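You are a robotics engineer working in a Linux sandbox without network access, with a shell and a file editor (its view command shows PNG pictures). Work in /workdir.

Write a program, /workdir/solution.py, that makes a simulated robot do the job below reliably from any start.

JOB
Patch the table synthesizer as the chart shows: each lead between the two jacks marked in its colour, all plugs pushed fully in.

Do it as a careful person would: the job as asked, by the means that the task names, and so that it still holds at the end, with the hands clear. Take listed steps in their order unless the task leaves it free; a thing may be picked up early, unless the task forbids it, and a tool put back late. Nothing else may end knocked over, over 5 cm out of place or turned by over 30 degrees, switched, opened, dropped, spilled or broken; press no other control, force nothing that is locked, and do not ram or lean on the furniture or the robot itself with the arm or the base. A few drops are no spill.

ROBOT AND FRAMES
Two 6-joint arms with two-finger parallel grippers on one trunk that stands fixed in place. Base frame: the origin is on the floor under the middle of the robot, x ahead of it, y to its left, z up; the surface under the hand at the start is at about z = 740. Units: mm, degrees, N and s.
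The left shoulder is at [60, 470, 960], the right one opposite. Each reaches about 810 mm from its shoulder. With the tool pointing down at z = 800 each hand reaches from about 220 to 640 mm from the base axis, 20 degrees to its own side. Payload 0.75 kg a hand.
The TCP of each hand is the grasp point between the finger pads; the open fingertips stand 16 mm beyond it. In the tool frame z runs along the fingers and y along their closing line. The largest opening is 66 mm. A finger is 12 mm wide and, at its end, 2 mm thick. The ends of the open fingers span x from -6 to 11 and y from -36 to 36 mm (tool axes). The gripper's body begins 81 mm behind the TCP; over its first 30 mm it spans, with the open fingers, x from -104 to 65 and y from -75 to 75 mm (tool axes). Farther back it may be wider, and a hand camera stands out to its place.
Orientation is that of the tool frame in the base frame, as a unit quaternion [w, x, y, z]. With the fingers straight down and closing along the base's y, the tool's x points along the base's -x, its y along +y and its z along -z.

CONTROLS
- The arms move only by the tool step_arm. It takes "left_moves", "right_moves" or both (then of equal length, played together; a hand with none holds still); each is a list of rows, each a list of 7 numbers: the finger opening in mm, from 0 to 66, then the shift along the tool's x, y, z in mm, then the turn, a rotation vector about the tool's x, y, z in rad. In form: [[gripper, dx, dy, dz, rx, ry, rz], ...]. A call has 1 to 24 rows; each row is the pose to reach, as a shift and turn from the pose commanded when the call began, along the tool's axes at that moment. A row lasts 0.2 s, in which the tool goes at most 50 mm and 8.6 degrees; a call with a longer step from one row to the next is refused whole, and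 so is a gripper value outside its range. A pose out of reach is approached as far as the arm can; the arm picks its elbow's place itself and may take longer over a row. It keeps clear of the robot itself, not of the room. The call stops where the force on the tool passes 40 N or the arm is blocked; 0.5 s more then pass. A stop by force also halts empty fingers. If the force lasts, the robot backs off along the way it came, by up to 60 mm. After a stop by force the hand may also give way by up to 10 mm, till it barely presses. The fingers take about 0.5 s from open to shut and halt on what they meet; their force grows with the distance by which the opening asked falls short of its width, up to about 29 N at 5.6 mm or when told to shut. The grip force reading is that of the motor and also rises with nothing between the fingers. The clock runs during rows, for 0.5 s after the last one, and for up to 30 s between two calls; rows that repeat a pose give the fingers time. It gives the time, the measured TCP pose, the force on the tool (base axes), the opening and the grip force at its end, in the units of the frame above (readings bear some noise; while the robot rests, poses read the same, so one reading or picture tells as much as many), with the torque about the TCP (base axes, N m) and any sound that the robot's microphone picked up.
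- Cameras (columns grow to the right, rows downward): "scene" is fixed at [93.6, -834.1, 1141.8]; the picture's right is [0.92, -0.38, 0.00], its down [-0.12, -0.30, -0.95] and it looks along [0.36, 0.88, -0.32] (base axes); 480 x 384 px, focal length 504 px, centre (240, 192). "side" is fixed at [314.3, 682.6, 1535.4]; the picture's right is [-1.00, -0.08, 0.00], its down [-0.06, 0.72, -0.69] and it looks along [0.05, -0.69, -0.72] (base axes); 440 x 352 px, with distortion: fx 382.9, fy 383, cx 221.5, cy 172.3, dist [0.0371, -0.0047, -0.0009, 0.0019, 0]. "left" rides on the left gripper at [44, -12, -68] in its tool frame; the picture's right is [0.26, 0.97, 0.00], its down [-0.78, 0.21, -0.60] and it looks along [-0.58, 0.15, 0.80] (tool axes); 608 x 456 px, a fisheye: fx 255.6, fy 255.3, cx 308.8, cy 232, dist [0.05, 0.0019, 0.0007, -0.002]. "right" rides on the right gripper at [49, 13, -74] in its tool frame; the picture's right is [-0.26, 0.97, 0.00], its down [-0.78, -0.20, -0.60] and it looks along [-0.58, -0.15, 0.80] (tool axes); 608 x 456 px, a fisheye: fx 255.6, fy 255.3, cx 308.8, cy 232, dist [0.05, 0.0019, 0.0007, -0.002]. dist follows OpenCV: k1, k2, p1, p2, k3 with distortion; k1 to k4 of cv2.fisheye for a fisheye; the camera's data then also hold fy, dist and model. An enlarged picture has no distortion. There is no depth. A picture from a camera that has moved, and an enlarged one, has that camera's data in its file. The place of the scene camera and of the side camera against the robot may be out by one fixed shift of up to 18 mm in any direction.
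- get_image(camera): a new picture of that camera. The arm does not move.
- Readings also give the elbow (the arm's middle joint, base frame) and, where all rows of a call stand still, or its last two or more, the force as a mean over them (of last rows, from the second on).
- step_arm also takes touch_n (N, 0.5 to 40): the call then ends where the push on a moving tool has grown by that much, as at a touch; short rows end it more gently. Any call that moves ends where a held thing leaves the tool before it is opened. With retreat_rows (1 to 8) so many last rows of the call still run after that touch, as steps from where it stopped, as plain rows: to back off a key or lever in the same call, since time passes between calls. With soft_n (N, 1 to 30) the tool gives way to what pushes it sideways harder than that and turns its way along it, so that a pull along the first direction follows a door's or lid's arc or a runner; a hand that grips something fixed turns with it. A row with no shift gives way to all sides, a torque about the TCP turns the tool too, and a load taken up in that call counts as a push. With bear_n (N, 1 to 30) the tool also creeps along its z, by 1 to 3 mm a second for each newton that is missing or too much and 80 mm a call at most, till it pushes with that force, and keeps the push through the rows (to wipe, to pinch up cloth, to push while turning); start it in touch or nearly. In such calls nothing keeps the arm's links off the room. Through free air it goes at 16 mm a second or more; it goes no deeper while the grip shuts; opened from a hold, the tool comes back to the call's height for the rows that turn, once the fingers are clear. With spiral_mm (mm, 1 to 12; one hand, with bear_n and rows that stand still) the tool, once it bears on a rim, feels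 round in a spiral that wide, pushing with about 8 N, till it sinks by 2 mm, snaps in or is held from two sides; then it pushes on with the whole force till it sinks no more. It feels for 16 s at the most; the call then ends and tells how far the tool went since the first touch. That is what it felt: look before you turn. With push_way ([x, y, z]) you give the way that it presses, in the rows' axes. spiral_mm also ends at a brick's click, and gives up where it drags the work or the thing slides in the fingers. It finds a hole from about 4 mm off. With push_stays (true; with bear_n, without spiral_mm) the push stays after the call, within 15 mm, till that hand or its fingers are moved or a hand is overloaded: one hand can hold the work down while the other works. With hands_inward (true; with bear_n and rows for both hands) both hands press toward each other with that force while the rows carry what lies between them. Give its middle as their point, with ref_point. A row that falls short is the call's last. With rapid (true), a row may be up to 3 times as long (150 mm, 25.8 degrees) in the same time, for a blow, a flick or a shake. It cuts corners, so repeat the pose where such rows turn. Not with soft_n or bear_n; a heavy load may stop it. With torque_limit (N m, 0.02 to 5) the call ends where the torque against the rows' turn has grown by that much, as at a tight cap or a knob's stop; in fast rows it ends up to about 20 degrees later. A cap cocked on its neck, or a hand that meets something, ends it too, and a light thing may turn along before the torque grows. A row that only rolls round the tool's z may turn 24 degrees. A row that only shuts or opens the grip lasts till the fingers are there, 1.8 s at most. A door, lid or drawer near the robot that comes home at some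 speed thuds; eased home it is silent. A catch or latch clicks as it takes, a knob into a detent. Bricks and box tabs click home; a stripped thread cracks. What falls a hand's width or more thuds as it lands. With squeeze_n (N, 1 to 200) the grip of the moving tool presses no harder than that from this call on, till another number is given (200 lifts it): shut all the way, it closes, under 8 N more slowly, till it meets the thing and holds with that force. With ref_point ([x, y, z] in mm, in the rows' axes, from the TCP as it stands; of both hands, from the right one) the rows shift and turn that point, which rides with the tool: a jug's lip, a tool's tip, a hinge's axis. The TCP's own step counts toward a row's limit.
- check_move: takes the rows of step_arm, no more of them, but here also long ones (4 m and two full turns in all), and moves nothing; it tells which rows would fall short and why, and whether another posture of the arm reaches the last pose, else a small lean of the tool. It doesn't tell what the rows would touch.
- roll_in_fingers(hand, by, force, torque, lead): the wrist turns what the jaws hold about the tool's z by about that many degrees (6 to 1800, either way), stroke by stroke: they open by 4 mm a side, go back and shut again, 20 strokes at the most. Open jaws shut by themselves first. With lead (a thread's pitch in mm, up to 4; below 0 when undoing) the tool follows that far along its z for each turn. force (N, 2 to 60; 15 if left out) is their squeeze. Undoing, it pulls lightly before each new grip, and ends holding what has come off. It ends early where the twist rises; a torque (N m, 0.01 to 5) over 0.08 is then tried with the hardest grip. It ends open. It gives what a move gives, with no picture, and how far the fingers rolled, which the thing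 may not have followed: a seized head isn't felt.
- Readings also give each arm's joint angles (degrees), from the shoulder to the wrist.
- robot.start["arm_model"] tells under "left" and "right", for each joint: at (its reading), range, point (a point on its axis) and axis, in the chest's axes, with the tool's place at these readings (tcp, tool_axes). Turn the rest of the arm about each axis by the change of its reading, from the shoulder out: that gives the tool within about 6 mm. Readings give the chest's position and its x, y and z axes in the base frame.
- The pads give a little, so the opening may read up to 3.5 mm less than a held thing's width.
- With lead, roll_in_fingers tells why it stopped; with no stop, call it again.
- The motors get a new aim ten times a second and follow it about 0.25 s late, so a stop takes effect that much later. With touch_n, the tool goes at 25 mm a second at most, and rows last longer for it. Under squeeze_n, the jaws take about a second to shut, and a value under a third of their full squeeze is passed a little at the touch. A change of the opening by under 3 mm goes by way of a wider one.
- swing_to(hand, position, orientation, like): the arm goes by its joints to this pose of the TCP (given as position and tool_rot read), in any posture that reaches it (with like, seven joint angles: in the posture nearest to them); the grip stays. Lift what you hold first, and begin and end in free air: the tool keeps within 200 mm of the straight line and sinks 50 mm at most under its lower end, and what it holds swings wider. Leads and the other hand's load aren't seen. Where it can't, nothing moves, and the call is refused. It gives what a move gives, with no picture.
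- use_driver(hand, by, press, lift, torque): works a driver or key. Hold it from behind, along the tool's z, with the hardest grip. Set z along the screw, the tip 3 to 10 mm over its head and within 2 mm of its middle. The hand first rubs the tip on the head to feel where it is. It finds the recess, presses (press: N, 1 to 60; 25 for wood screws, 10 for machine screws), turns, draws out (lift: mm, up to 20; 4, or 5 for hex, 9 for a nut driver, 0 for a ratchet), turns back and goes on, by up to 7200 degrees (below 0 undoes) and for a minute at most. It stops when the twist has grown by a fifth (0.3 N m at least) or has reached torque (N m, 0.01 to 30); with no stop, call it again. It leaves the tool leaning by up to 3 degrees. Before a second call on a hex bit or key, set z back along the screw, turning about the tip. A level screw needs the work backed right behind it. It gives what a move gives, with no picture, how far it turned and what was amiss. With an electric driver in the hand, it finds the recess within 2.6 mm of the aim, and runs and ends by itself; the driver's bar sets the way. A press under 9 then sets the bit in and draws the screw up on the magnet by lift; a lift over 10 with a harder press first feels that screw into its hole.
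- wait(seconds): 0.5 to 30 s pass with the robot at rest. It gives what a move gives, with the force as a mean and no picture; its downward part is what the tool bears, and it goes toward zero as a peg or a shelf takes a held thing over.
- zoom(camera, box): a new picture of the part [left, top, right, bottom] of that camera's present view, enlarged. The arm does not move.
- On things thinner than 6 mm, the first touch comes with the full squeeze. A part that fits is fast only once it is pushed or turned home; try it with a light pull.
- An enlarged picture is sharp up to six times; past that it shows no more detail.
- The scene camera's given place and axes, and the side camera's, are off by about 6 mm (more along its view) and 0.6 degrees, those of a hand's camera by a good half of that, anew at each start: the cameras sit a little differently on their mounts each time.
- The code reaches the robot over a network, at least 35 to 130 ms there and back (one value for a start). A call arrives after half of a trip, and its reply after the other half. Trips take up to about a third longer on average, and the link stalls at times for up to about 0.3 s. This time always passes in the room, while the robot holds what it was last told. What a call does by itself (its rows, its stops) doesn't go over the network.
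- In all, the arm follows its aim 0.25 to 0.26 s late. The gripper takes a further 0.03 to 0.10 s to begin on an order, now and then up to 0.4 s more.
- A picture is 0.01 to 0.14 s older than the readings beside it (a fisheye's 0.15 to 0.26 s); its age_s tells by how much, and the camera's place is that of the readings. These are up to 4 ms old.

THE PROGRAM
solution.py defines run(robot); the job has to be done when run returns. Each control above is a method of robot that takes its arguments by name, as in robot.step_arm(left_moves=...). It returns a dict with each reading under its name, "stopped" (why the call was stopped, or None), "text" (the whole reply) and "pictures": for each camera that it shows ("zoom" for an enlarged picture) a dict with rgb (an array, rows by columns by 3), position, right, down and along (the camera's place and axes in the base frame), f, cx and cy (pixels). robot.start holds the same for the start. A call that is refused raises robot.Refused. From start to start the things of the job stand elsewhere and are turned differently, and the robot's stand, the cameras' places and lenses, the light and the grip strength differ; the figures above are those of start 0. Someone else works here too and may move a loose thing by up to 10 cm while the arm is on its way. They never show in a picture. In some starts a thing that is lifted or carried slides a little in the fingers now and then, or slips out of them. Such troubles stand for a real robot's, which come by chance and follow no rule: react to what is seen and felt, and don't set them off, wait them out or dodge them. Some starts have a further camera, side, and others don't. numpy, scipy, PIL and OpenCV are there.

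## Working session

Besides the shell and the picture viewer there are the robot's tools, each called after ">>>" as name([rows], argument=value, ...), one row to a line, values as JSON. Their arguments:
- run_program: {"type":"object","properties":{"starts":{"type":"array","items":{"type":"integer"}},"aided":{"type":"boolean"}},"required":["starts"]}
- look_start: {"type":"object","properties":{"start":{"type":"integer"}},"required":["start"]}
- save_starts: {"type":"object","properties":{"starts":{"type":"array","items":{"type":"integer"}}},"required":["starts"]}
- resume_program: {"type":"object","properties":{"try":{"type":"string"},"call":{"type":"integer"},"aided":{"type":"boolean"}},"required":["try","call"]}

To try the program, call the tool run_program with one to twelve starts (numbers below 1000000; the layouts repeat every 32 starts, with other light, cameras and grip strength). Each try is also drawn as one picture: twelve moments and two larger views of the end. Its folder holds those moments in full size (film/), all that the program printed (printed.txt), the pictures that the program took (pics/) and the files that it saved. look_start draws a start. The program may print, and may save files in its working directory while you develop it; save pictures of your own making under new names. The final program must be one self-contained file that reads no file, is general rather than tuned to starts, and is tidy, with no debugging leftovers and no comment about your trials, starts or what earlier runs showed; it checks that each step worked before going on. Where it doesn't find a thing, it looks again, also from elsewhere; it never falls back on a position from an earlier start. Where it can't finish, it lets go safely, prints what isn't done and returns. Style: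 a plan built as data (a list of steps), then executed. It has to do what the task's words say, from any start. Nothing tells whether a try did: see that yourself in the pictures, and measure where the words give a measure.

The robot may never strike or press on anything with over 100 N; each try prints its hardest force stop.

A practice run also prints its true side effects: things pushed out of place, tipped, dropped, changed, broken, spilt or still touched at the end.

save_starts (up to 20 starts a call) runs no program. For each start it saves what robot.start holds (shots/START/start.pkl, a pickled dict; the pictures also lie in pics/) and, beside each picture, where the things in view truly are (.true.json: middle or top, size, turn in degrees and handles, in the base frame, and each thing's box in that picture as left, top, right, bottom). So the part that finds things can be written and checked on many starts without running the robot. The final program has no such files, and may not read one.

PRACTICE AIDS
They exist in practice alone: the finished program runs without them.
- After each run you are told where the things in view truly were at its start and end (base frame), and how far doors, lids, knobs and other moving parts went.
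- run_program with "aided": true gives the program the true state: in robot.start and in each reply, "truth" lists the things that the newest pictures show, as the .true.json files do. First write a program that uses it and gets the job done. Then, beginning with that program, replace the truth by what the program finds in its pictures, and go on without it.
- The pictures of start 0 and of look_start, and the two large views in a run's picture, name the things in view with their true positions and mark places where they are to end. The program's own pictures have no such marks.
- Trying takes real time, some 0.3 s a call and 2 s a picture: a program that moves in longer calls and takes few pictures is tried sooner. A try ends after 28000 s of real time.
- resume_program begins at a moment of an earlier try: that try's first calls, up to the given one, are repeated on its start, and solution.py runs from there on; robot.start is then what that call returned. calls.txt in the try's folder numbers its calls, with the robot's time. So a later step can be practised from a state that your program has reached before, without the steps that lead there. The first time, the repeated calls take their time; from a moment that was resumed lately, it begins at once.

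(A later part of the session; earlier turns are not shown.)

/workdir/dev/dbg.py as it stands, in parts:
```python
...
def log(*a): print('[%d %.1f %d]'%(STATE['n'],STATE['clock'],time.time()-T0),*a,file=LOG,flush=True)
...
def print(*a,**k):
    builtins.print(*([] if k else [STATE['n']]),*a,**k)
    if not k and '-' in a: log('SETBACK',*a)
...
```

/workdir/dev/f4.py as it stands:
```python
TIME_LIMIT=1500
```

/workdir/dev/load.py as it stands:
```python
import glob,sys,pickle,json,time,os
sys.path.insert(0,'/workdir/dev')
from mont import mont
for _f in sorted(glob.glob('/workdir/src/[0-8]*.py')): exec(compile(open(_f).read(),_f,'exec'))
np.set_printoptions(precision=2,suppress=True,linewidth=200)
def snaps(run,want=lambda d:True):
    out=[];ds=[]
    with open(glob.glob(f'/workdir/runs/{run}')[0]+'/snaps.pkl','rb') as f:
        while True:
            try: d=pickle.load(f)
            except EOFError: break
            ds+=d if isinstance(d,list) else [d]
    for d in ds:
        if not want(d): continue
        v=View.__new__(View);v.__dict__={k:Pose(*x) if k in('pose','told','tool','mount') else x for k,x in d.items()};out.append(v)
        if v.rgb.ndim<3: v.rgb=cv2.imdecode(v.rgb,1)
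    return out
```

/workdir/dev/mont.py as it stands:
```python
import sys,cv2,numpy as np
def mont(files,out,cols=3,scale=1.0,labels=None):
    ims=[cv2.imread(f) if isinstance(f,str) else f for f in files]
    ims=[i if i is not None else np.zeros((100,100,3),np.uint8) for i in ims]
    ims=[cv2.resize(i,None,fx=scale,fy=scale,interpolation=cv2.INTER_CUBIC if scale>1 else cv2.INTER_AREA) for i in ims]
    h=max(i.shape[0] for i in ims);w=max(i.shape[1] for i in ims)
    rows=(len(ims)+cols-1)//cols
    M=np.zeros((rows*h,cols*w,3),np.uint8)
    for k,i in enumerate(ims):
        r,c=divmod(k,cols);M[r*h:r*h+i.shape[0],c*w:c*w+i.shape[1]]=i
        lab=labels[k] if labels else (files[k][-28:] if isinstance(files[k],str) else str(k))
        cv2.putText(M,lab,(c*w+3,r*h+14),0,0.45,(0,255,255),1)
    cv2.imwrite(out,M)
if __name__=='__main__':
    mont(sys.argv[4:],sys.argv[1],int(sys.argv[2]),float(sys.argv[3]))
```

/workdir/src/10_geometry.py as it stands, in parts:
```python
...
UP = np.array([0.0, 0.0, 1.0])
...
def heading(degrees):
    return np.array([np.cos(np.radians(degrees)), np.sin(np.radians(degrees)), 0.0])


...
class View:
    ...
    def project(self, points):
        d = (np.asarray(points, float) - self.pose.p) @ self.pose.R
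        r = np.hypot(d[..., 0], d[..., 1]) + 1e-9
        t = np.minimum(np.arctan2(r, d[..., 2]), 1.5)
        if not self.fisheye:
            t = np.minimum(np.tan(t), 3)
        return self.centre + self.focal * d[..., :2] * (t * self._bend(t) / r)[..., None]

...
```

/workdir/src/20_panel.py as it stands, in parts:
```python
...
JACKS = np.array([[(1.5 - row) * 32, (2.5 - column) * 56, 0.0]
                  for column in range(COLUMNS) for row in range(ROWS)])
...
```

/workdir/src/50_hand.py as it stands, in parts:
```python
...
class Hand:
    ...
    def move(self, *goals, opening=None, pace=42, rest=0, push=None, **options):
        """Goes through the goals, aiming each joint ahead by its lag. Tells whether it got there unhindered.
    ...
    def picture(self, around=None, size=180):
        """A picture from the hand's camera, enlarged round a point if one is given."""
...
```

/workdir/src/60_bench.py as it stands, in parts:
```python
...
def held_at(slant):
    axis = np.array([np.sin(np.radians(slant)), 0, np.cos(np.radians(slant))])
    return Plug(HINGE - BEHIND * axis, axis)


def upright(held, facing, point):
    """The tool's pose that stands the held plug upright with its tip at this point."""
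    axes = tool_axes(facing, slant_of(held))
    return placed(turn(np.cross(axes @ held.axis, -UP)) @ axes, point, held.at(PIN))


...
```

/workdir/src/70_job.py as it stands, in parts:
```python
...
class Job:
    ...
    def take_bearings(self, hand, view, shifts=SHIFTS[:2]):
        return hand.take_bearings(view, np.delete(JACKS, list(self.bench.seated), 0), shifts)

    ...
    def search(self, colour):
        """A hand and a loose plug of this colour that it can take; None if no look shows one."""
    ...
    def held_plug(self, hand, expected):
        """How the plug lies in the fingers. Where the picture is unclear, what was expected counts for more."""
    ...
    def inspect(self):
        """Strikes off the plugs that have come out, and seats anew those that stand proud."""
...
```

View /workdir/view/a.png

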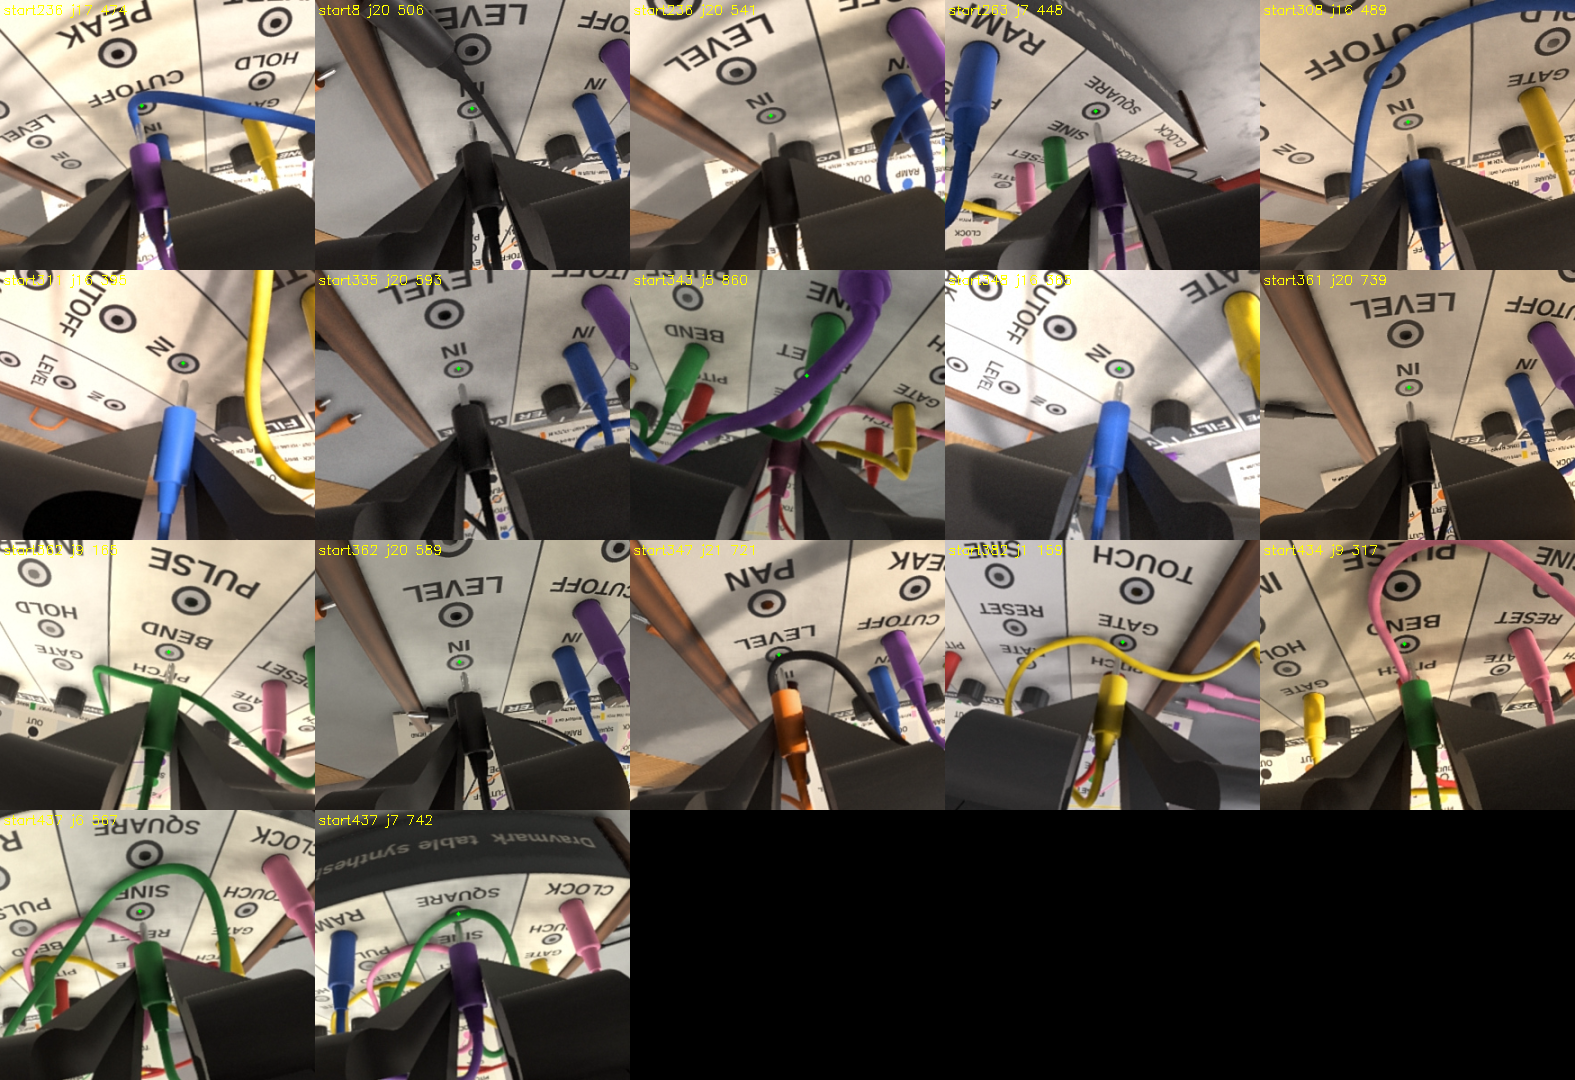

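```bash
cd /workdir/dev; cat mkres.py; cat x1.py; cat mk.sh; cat st_snap.py; python3 st_snap.py 036 | tail -30; sed -n 325,335p ../runs/036_start437/calls.txt | cut -c1-150
```

```text
# mkres.py run call 'seated dict' : writes dev/res.py defining restore(robot) -> job
import sys,pickle,re,numpy as np
run,n=sys.argv[1],int(sys.argv[2]);D='/workdir/runs/'+run+'/'
def items(f):
    f=open(D+f,'rb')
    while 1:
        try: yield pickle.load(f)
        except EOFError: return
calls=[c for c in items('calls.pkl') if c['n']<=n];snaps=[s for s in items('snaps.pkl') if s['n']<=n+int(sys.argv[3]) ]
pan=None
for l in open(D+'log.txt'):
    m=re.match(r'\[(\d+) .*bearings .*panel \[(.*)\] (\S+)',l)
    if m and int(m[1])<=n: pan=[*map(float,m[2].split()),np.radians(float(m[3]))]
H={}
for h in('left','right'):
    s=[s for s in snaps if s['hand']==h][-1];c=[c for c in calls if c['hand']==h and c['n']<=s['n']][-1]
    H[h]=dict(tool=s['tool'],mount=s['mount'],q=c['q'],aim=[c for c in calls if c['hand']==h][-1]['aims'][-1])
S=pickle.load(open('/workdir/shots/2/start.pkl','rb'))
open('/workdir/dev/res.py','w').write('''
RES=pickle.loads(%r)
def restore(robot):
    pan,H,model,chest=RES
    st=dict(robot.start);st.setdefault('arm_model',model);st.setdefault('chest position',chest)
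    st['pictures']={c:robot.get_image(camera=c)['pictures'][c] for c in('left','right','scene')}
    robot.start=st;job=Job(robot);c=job.calibration;c.state[:4]=pan;c.covariance*=0.002
    for h in job.hands:
        d=H[h.name];c.state[h.offsets]=h.linkage.joints(c.panel(c.state)@Pose(*d['tool']))-d['q']
        c.state[h.mount_error]=h.told_mount.twist_to(Pose(*d['mount']));h.aim=h.linkage.tool(d['aim'])
    job.patches=dict(red=(0,8),yellow=(1,12),pink=(3,5),green=(6,9),blue=(11,16),purple=(7,17),black=(19,20),orange=(15,21))
    return job
def run(robot):
    try: experiment(restore(Spy(robot)))
    except Exception: log(traceback.format_exc());print('EXC')
    dump()
'''%pickle.dumps((pan,H,S['arm_model'],S['chest position'])))
def experiment(job):
    L,R=job.hands;job.parked={L};job.active=R;R.opening=0;STATE['tag']='orange'
    job.bench.seated={j:c for c,p in job.patches.items() if c!='orange' for j in p}
    job.seat(R,job.held_plug(R,held_at(42)),21,'orange')
    print('seated')
wrap('sweep',lambda s,h,*a:h.picture(JACKS[21],150),lambda s,h,*a:h.picture(JACKS[21],150))
#!/bin/sh
cd /workdir; cat src/[0-8]*.py dev/dbg.py "$@" > solution.py && python3 -m py_compile solution.py
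import re,sys,glob,numpy as np,collections
np.set_printoptions(precision=1,suppress=True,linewidth=200)
rows=[];Hs=[]
for f in sorted(sum((glob.glob('/workdir/runs/%s*/log.txt'%r) for r in sys.argv[1:]),[])):
    L=open(f).read().split('\n');S={};jack=None;H={}
    for i,l in enumerate(L):
        m=re.search(r'>> seat .*\), (\d+), ',l)
        if m: jack=int(m[1])
        if 'heard: snap' in l and jack is not None:
            m=re.search(r'^\[(\d+).* move \[(.*?)\] err \[(.*?)\]',L[i+1])
            if m: S[jack]=(int(m[1]),float(m[2].split()[2]),float(m[3].split()[2]))
        if '<< seat' in l: jack=None
        m=re.search(r'heights_of_plugs \[., \[(.*?)\]\] -> \[(.*?)\]',l)
        if m: H.update(zip(map(int,m[1].split(',')),map(float,m[2].split())))
    for j in S:
        if j in H: rows.append((f.split('/')[-2],j,*S[j],H[j]))
A=np.array([r[3:] for r in rows]);print(len(A));print(np.percentile(A,[0,1,5,25,50,75,95,99,100],axis=0))
print(sorted(collections.Counter(A[:,2].tolist()).items()))
for r in rows:
    if r[3]<9.6 or r[4]>1.3 or r[5]>.6: print(r)
192
[[ 8.  -0.6 -1.5]
 [ 9.5 -0.4 -1.5]
 [10.8 -0.1 -1.2]
 [12.   0.2 -0.2]
 [12.9  0.4  0. ]
 [13.7  0.6  0. ]
 [15.6  1.   0.2]
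 [17.   1.7  1.1]
 [18.5  2.6  4.2]]
[(-1.5, 7), (-1.25, 5), (-1.0, 6), (-0.75, 7), (-0.5, 8), (-0.25, 32), (0.0, 90), (0.25, 29), (0.5, 4), (0.75, 1), (1.0, 1), (2.25, 1), (4.25, 1)]
('036_start417', 20, 589, 8.0, 0.2, -1.5)
('036_start419', 12, 225, 8.4, 0.9, 0.0)
('036_start419', 7, 554, 15.0, 1.7, -0.25)
('036_start423', 21, 630, 13.0, 1.4, 0.0)
('036_start434', 11, 868, 13.0, -0.6, 2.25)
('036_start437', 9, 538, 15.4, 2.6, 4.25)
('036_start437', 16, 670, 12.1, 0.2, 0.75)
('036_start437', 7, 776, 13.9, -0.1, 1.0)
('036_start437', 21, 922, 14.6, 2.0, 0.0)
325 448.1 s step_arm
326 449.4 s step_arm
327 450.6 s step_arm
328 451.6 s step_arm
329 452.9 s step_arm
330 453.0 s zoom
331 454.8 s step_arm
332 454.9 s get_image
333 456.8 s step_arm
334 459.8 s step_arm
335 461.0 s step_arm
```

```bash
cd /workdir/dev; cat > st_last.py <<'E'
import re,sys,glob,numpy as np,collections
rows=[];HH=collections.defaultdict(list)
for f in sorted(sum((glob.glob('/workdir/runs/%s*/log.txt'%r) for r in sys.argv[1:]),[])):
    L=open(f).read().split('\n');jack=None
    for i,l in enumerate(L):
        m=re.search(r'>> seat .*\), (\d+), ',l)
        if m: jack=int(m[1])
        m=re.search(r'^\[(\d+).* move \[(.*?)\] err \[(.*?)\].*-(16|21)\]\)',l)
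        if m: last=(int(m[1]),float(m[2].split()[2]),float(m[3].split()[2]))
        if '<< seat' in l: rows.append((f.split('/')[-2],jack,*last))
        m=re.search(r'heights_of_plugs \[., \[(.*?)\]\] -> \[(.*?)\]',l)
        if m:
            for j,h in zip(map(int,m[1].split(',')),map(float,m[2].split())): HH[j].append(h)
A=np.array([r[3:] for r in rows]);print(len(A));print(np.percentile(A,[0,1,5,25,50,75,95,99,100],axis=0).round(1).T)
for r in rows:
    if r[4]>1.1: print(r)
for j in sorted(HH): print(j,sorted(HH[j]))
E
python3 st_last.py 034 036
python3 mkres.py 036_start437 330 0
cat > x2.py <<'E'
def experiment(job):
    L,R=job.hands;job.parked={L};job.active=R;R.opening=0;STATE['tag']='green'
    job.bench.seated={8:'red',0:'red',1:'yellow',12:'yellow',5:'pink',3:'pink'}
    held=job.held_plug(R,held_at(42));jack=9;facing=12;hand=R
    def view():
        hand.move(upright(held,facing,JACKS[jack]+[40,0,60]),pace=15,rest=1);job.take_bearings(hand,hand.picture());hand.picture(JACKS[jack],300)
    view()
    for way,length in ((180,30),(135,30),(-135,30),(-45,30),(45,28)):
        def at(along, height):
            return upright(held, facing, JACKS[jack] + along * heading(way) + 4.5 * heading(way + 90) + height * UP)
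        hand.move(at(-14, 32), at(-14, 5), pace=12)
        hand.move(at(-14, 0), at(length, 0), pace=4, push=-1.5 * UP)
        hand.picture(JACKS[jack],300)
        hand.move(at(length, 32), pace=12)
        view()
E
cd ..; sh dev/mk.sh dev/f4.py dev/res.py dev/x2.py
```

```text
Traceback (most recent call last):
  File "/workdir/dev/st_last.py", line 10, in <module>
    if '<< seat' in l: rows.append((f.split('/')[-2],jack,*last))
                                                           ^^^^
NameError: name 'last' is not defined. Did you mean: 'list'?
```

>>> resume_program(try="036_start437", call=330)

```text
start 437: the program ran to its end; ended at 500 s after 42 calls; force stops 0; side effects: patch green lead a is still touched; picture: runs/037_start437/film.png
truly, at the start (base frame, mm): red patch lead middle [390.0, -307.0, 743.0]; red plug middle [376.0, -211.0, 746.0], turned 118.0 degrees; red plug middle [414.0, -213.0, 746.0], turned 20.0 degrees; yellow patch lead middle [368.0, 349.0, 744.0]; yellow plug middle [377.0, 252.0, 746.0], turned -167.0 degrees; yellow plug middle [410.0, 263.0, 746.0], turned -165.0 degrees; pink patch lead middle [720.0, 322.0, 743.0]; pink plug middle [650.0, 255.0, 746.0], turned -20.0 degrees; pink plug middle [681.0, 233.0, 746.0], turned 127.0 degrees; green patch lead middle [338.0, -376.0, 743.0]; green plug middle [320.0, -281.0, 746.0], turned 20.0 degrees; green plug middle [358.0, -281.0, 746.0], turned 168.0 degrees; purple patch lead middle [608.0, -292.0, 743.0]; purple plug middle [580.0, -199.0, 746.0], turned 161.0 degrees; purple plug middle [617.0, -195.0, 746.0], turned 26.0 degrees; blue patch lead middle [326.0, 370.0, 744.0]
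truly, at the end (base frame, mm): red patch lead middle [498.0, 106.0, 859.0]; red plug middle [459.0, 159.0, 807.0], turned 16.0 degrees; red plug middle [457.0, 47.0, 807.0], turned 24.0 degrees; yellow patch lead middle [435.0, 59.0, 824.0]; yellow plug middle [427.0, 160.0, 807.0], turned 177.0 degrees; yellow plug middle [455.0, -8.0, 807.0], turned -147.0 degrees; pink patch lead middle [410.0, 100.0, 834.0]; pink plug middle [426.0, 104.0, 807.0], turned 177.0 degrees; pink plug middle [363.0, 161.0, 807.0], turned -126.0 degrees; green patch lead middle [453.0, -52.0, 868.0]; green plug middle [465.0, 47.0, 879.0], turned 20.0 degrees; green plug middle [439.0, -176.0, 767.0], turned 102.0 degrees; purple patch lead middle [608.0, -292.0, 743.0]; purple plug middle [580.0, -199.0, 746.0], turned 161.0 degrees; purple plug middle [617.0, -195.0, 746.0], turned 26.0 degrees; blue patch lead middle [411.0, 303.0, 748.0]
```

```bash
cd /workdir/dev; python3 - <<'E'
from load import *
ims=[];labs=[]
for v in snaps('037_start437',lambda d:True):
    if not v.fisheye and v.by!='held_plug':
        im=np.ascontiguousarray(v.rgb[...,::-1]);cv2.circle(im,tuple(int(x) for x in v.project(JACKS[9])),3,(0,255,0),-1);ims.append(im);labs.append(str(v.n))
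mont(ims,'/workdir/view/a.png',4,.8,labs)
E
sed -i 's/-(16|21)\\]\\)/-(16|21)\\.? *\\]\\)/' st_last.py; grep -m3 "\-16" ../runs/036_start437/log.txt | cut -c1-250; grep -m1 "push.*\-16" ../runs/036_start437/log.txt; python3 st_last.py 036
```

```text
[25 31.2 56] << sight_fingertips [] -> [0.58639497, [ -2.88 -16.93  95.96]] cpu 0.06
[28 34.7 63] << sight_fingertips [] -> [0.5735077, [ -2.85 -16.96  96.07]] cpu 0.04
[31 38.5 72] << sight_fingertips [] -> [0.47444704, [ -2.86 -16.96  96.13]] cpu 0.06
[76 107.8 214] r move [52.8 28.3 10.3] err [ 0.1 -0.7 -1.5] [-0.2 -0.3  0.3] F [4.0, 5.7, 16.0] gap 11.1 22.3 strain 0.0 {'pace': 3, 'push': array([  0,   0, -16])}
193
[[10.3 10.4 10.8 11.9 12.8 13.7 15.5 16.9 18.5]
 [-1.5 -0.7 -0.2  0.1  0.3  0.5  0.9  2.6  3.5]]
('036_start417', 20, 596, 15.9, 3.5)
('036_start419', 12, 232, 13.7, 1.3)
('036_start423', 20, 565, 14.8, 1.2)
('036_start423', 21, 631, 13.0, 1.4)
('036_start434', 11, 454, 15.4, 3.1)
('036_start437', 9, 538, 15.4, 2.6)
0 [-0.5, -0.25, -0.25, 0.0, 0.0, 0.0, 0.0, 0.0, 0.0, 0.0, 0.0, 0.0, 0.25]
1 [-0.75, -0.75, -0.5, -0.25, -0.25, -0.25, -0.25, 0.0, 0.0, 0.0, 0.0, 0.25, 0.5]
3 [0.0, 0.0, 0.0, 0.0, 0.0, 0.0, 0.0, 0.25, 0.25, 0.25, 0.25, 0.25, 0.25]
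5 [0.0, 0.0, 0.0, 0.0, 0.0, 0.0, 0.25, 0.25, 0.25, 0.25, 0.25, 0.25, 0.25]
6 [-0.25, -0.25, -0.25, -0.25, -0.25, -0.25, -0.25, -0.25, -0.25, 0.0, 0.0, 0.0, 0.0]
7 [-0.5, -0.25, -0.25, 0.0, 0.0, 0.0, 0.0, 0.0, 0.0, 0.0, 0.0, 0.25, 1.0]
8 [-0.5, -0.25, -0.25, -0.25, -0.25, 0.0, 0.0, 0.0, 0.0, 0.25, 0.25, 0.25, 0.25]
9 [-0.25, -0.25, -0.25, -0.25, -0.25, 0.0, 0.0, 0.0, 0.0, 0.0, 0.25, 4.25]
11 [-0.25, 0.0, 0.0, 0.0, 0.0, 0.0, 0.0, 0.0, 0.0, 0.0, 0.0, 0.25, 2.25]
12 [-0.5, 0.0, 0.0, 0.0, 0.0, 0.0, 0.0, 0.0, 0.0, 0.25, 0.25, 0.25, 0.5]
15 [-0.5, -0.5, -0.25, -0.25, -0.25, 0.0, 0.0, 0.0, 0.0, 0.0, 0.0, 0.0, 0.25]
16 [-0.25, 0.0, 0.0, 0.0, 0.0, 0.25, 0.25, 0.25, 0.25, 0.25, 0.5, 0.5, 0.75]
17 [0.0, 0.0, 0.0, 0.0, 0.0, 0.0, 0.0, 0.0, 0.0, 0.0, 0.0, 0.25, 0.5]
19 [-1.5, -1.25, -1.0, -1.0, -1.0, -1.0, -0.75, -0.75, -0.75, -0.75, -0.75, -0.75, -0.5]
20 [-1.5, -1.5, -1.5, -1.5, -1.5, -1.5, -1.5, -1.25, -1.25, -1.25, -1.25, -1.0, -1.0]
21 [-0.25, 0.0, 0.0, 0.0, 0.0, 0.0, 0.0, 0.0, 0.0, 0.0, 0.0, 0.0, 0.25]grep: warning: stray \ before -
```

View /workdir/view/a.png

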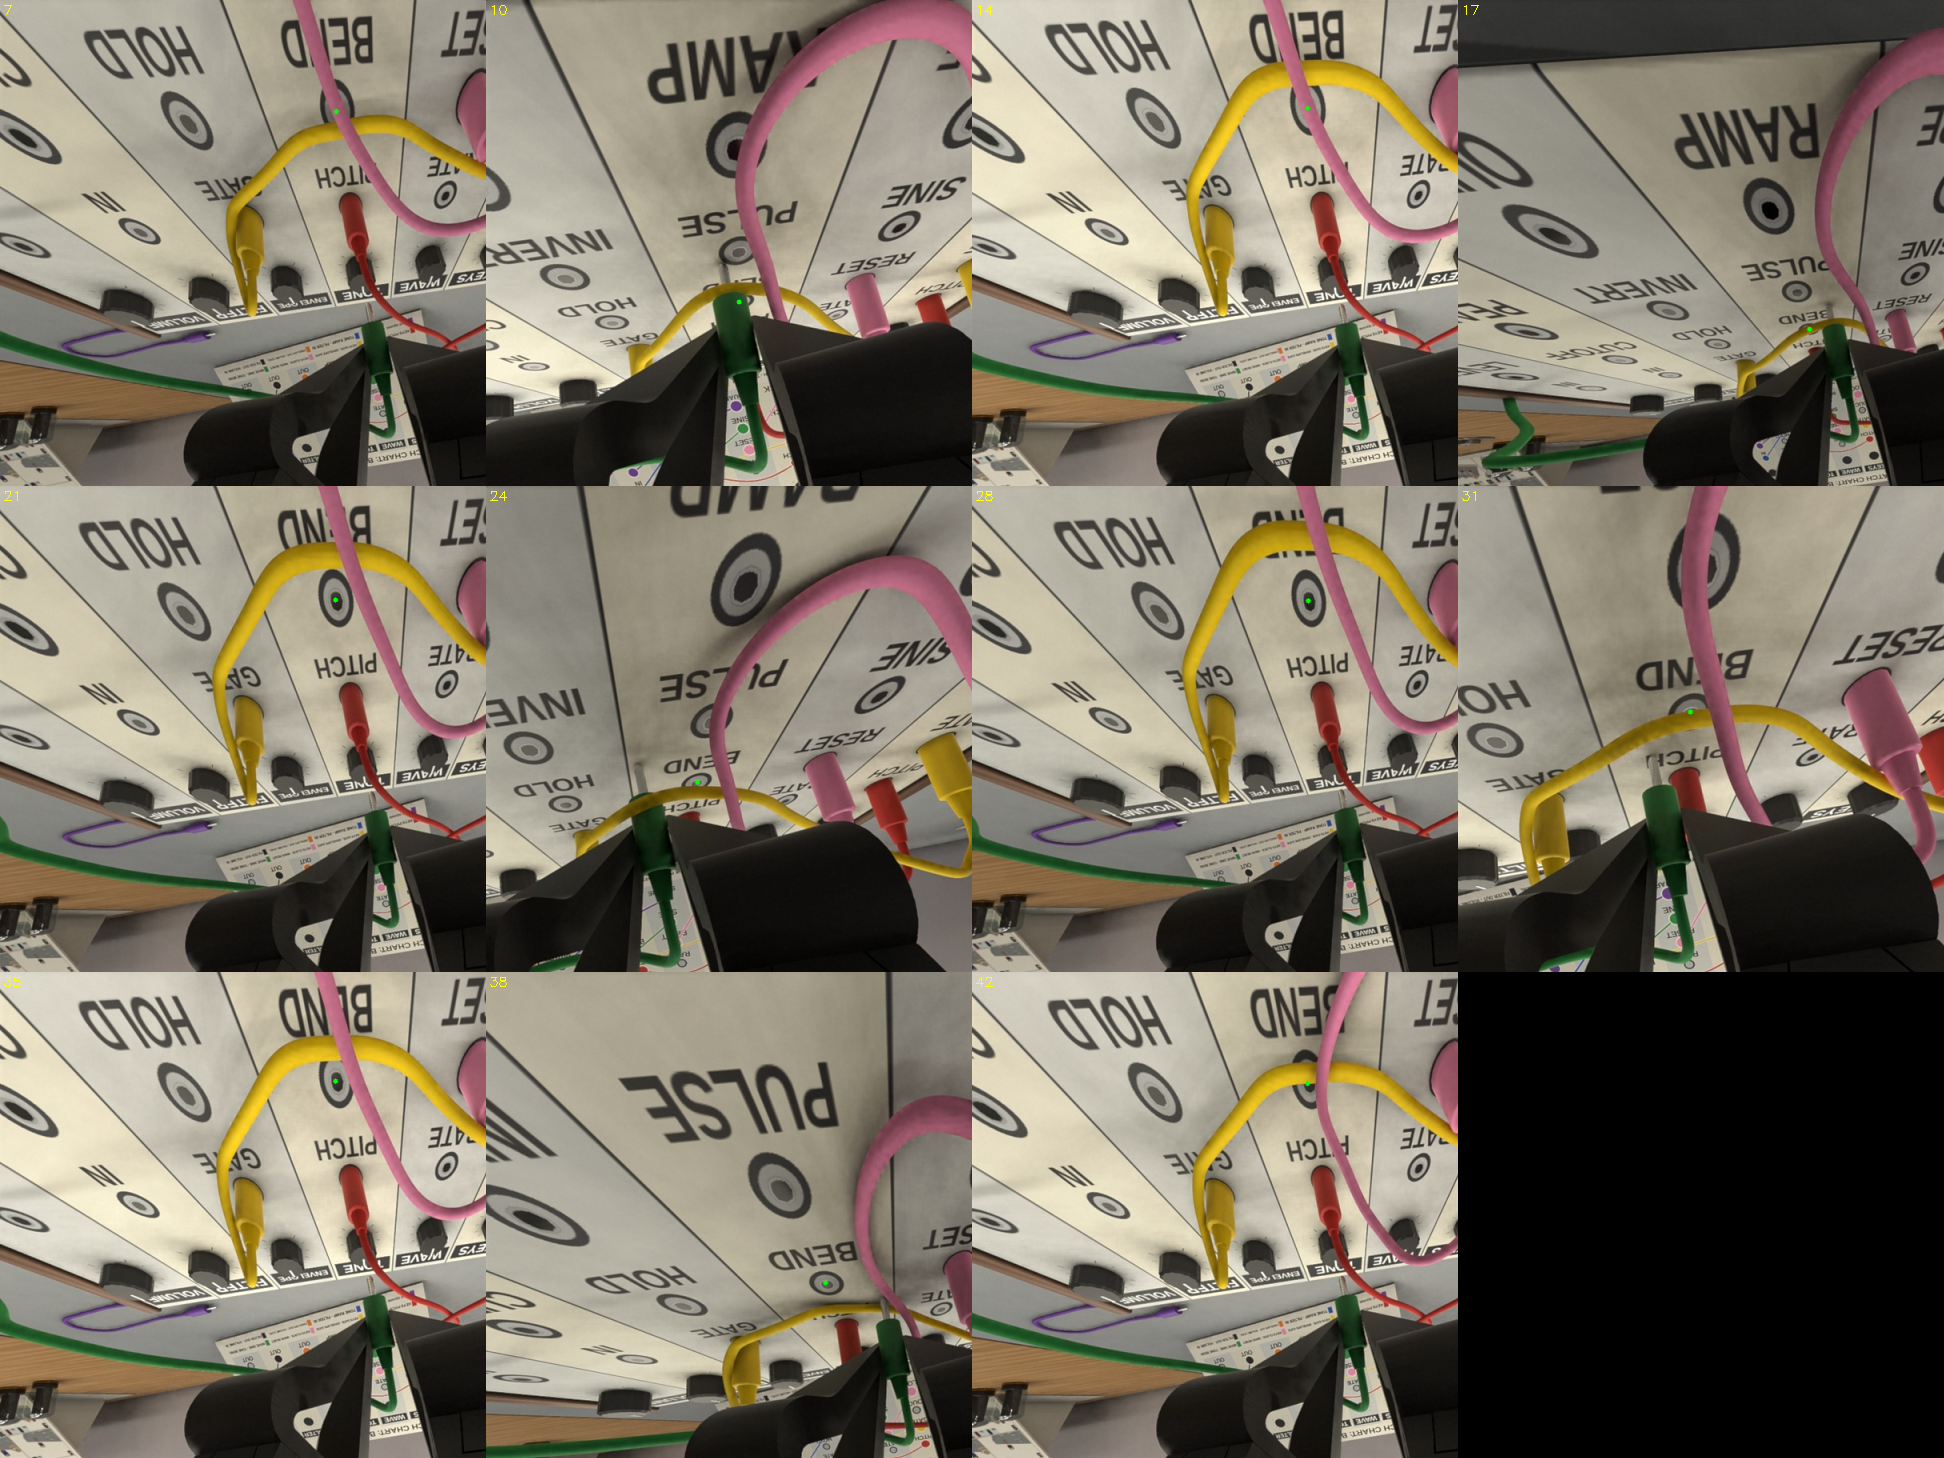

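```bash
cd /workdir; mkdir -p old/src12; cd dev; PYTHONPATH=. python3 - <<'E'
from ed import *
import inspect,ed
print(inspect.getsource(ed))
E
grep -n "def standing_in" -A16 ../src/*.py
```

```text
def sub(f,a,b,n=1):
    f='/workdir/src/'+f;s=open(f).read();assert s.count(a)>=1,(f,a);open(f,'w').write(s.replace(a,b) if n==0 else s.replace(a,b,n))
def between(f,a,b,new):
    f='/workdir/src/'+f;s=open(f).read();i=s.index(a);j=s.index(b,i) if b else len(s);open(f,'w').write(s[:i]+new+s[j:])

../src/30_plug.py:152:def standing_in(view, field, jack, heights):
../src/30_plug.py-153-    """How well the field shows a plug standing in this jack, for each of these heights above home."""
../src/30_plug.py-154-    middles = JACKS[jack] + np.outer(heights + BODY, UP)
../src/30_plug.py-155-    return contrast(np.nan_to_num(field), coloured_outline(view, middles, 0 * middles - UP), 0.5)
../src/30_plug.py-156-
../src/30_plug.py-157-
../src/30_plug.py-158-def height_of(middles, axes):
../src/30_plug.py-159-    """How far the lowest points of plugs lie above the table or the panel."""
../src/30_plug.py-160-    ends = middles[..., None, :] + np.array([[-BODY], [BODY], [PIN]]) * axes[..., None, :]
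../src/30_plug.py-161-    radii = np.array([RADIUS, RADIUS, 1]) * np.hypot(axes[..., :1], axes[..., 1:2])
../src/30_plug.py-162-    return np.min(ends[..., 2] - radii - ground_under(ends), -1)
../src/30_plug.py-163-
../src/30_plug.py-164-
../src/30_plug.py-165-def unrest(middles, axes):
../src/30_plug.py-166-    """How unlikely it is that plugs rest like this: sunk in, afloat or with the pin raised."""
../src/30_plug.py-167-    return 0.06 * np.tanh(np.abs(height_of(middles, axes)) / 20) + 0.2 * np.maximum(axes[..., 2], 0) ** 2
../src/30_plug.py-168-
```

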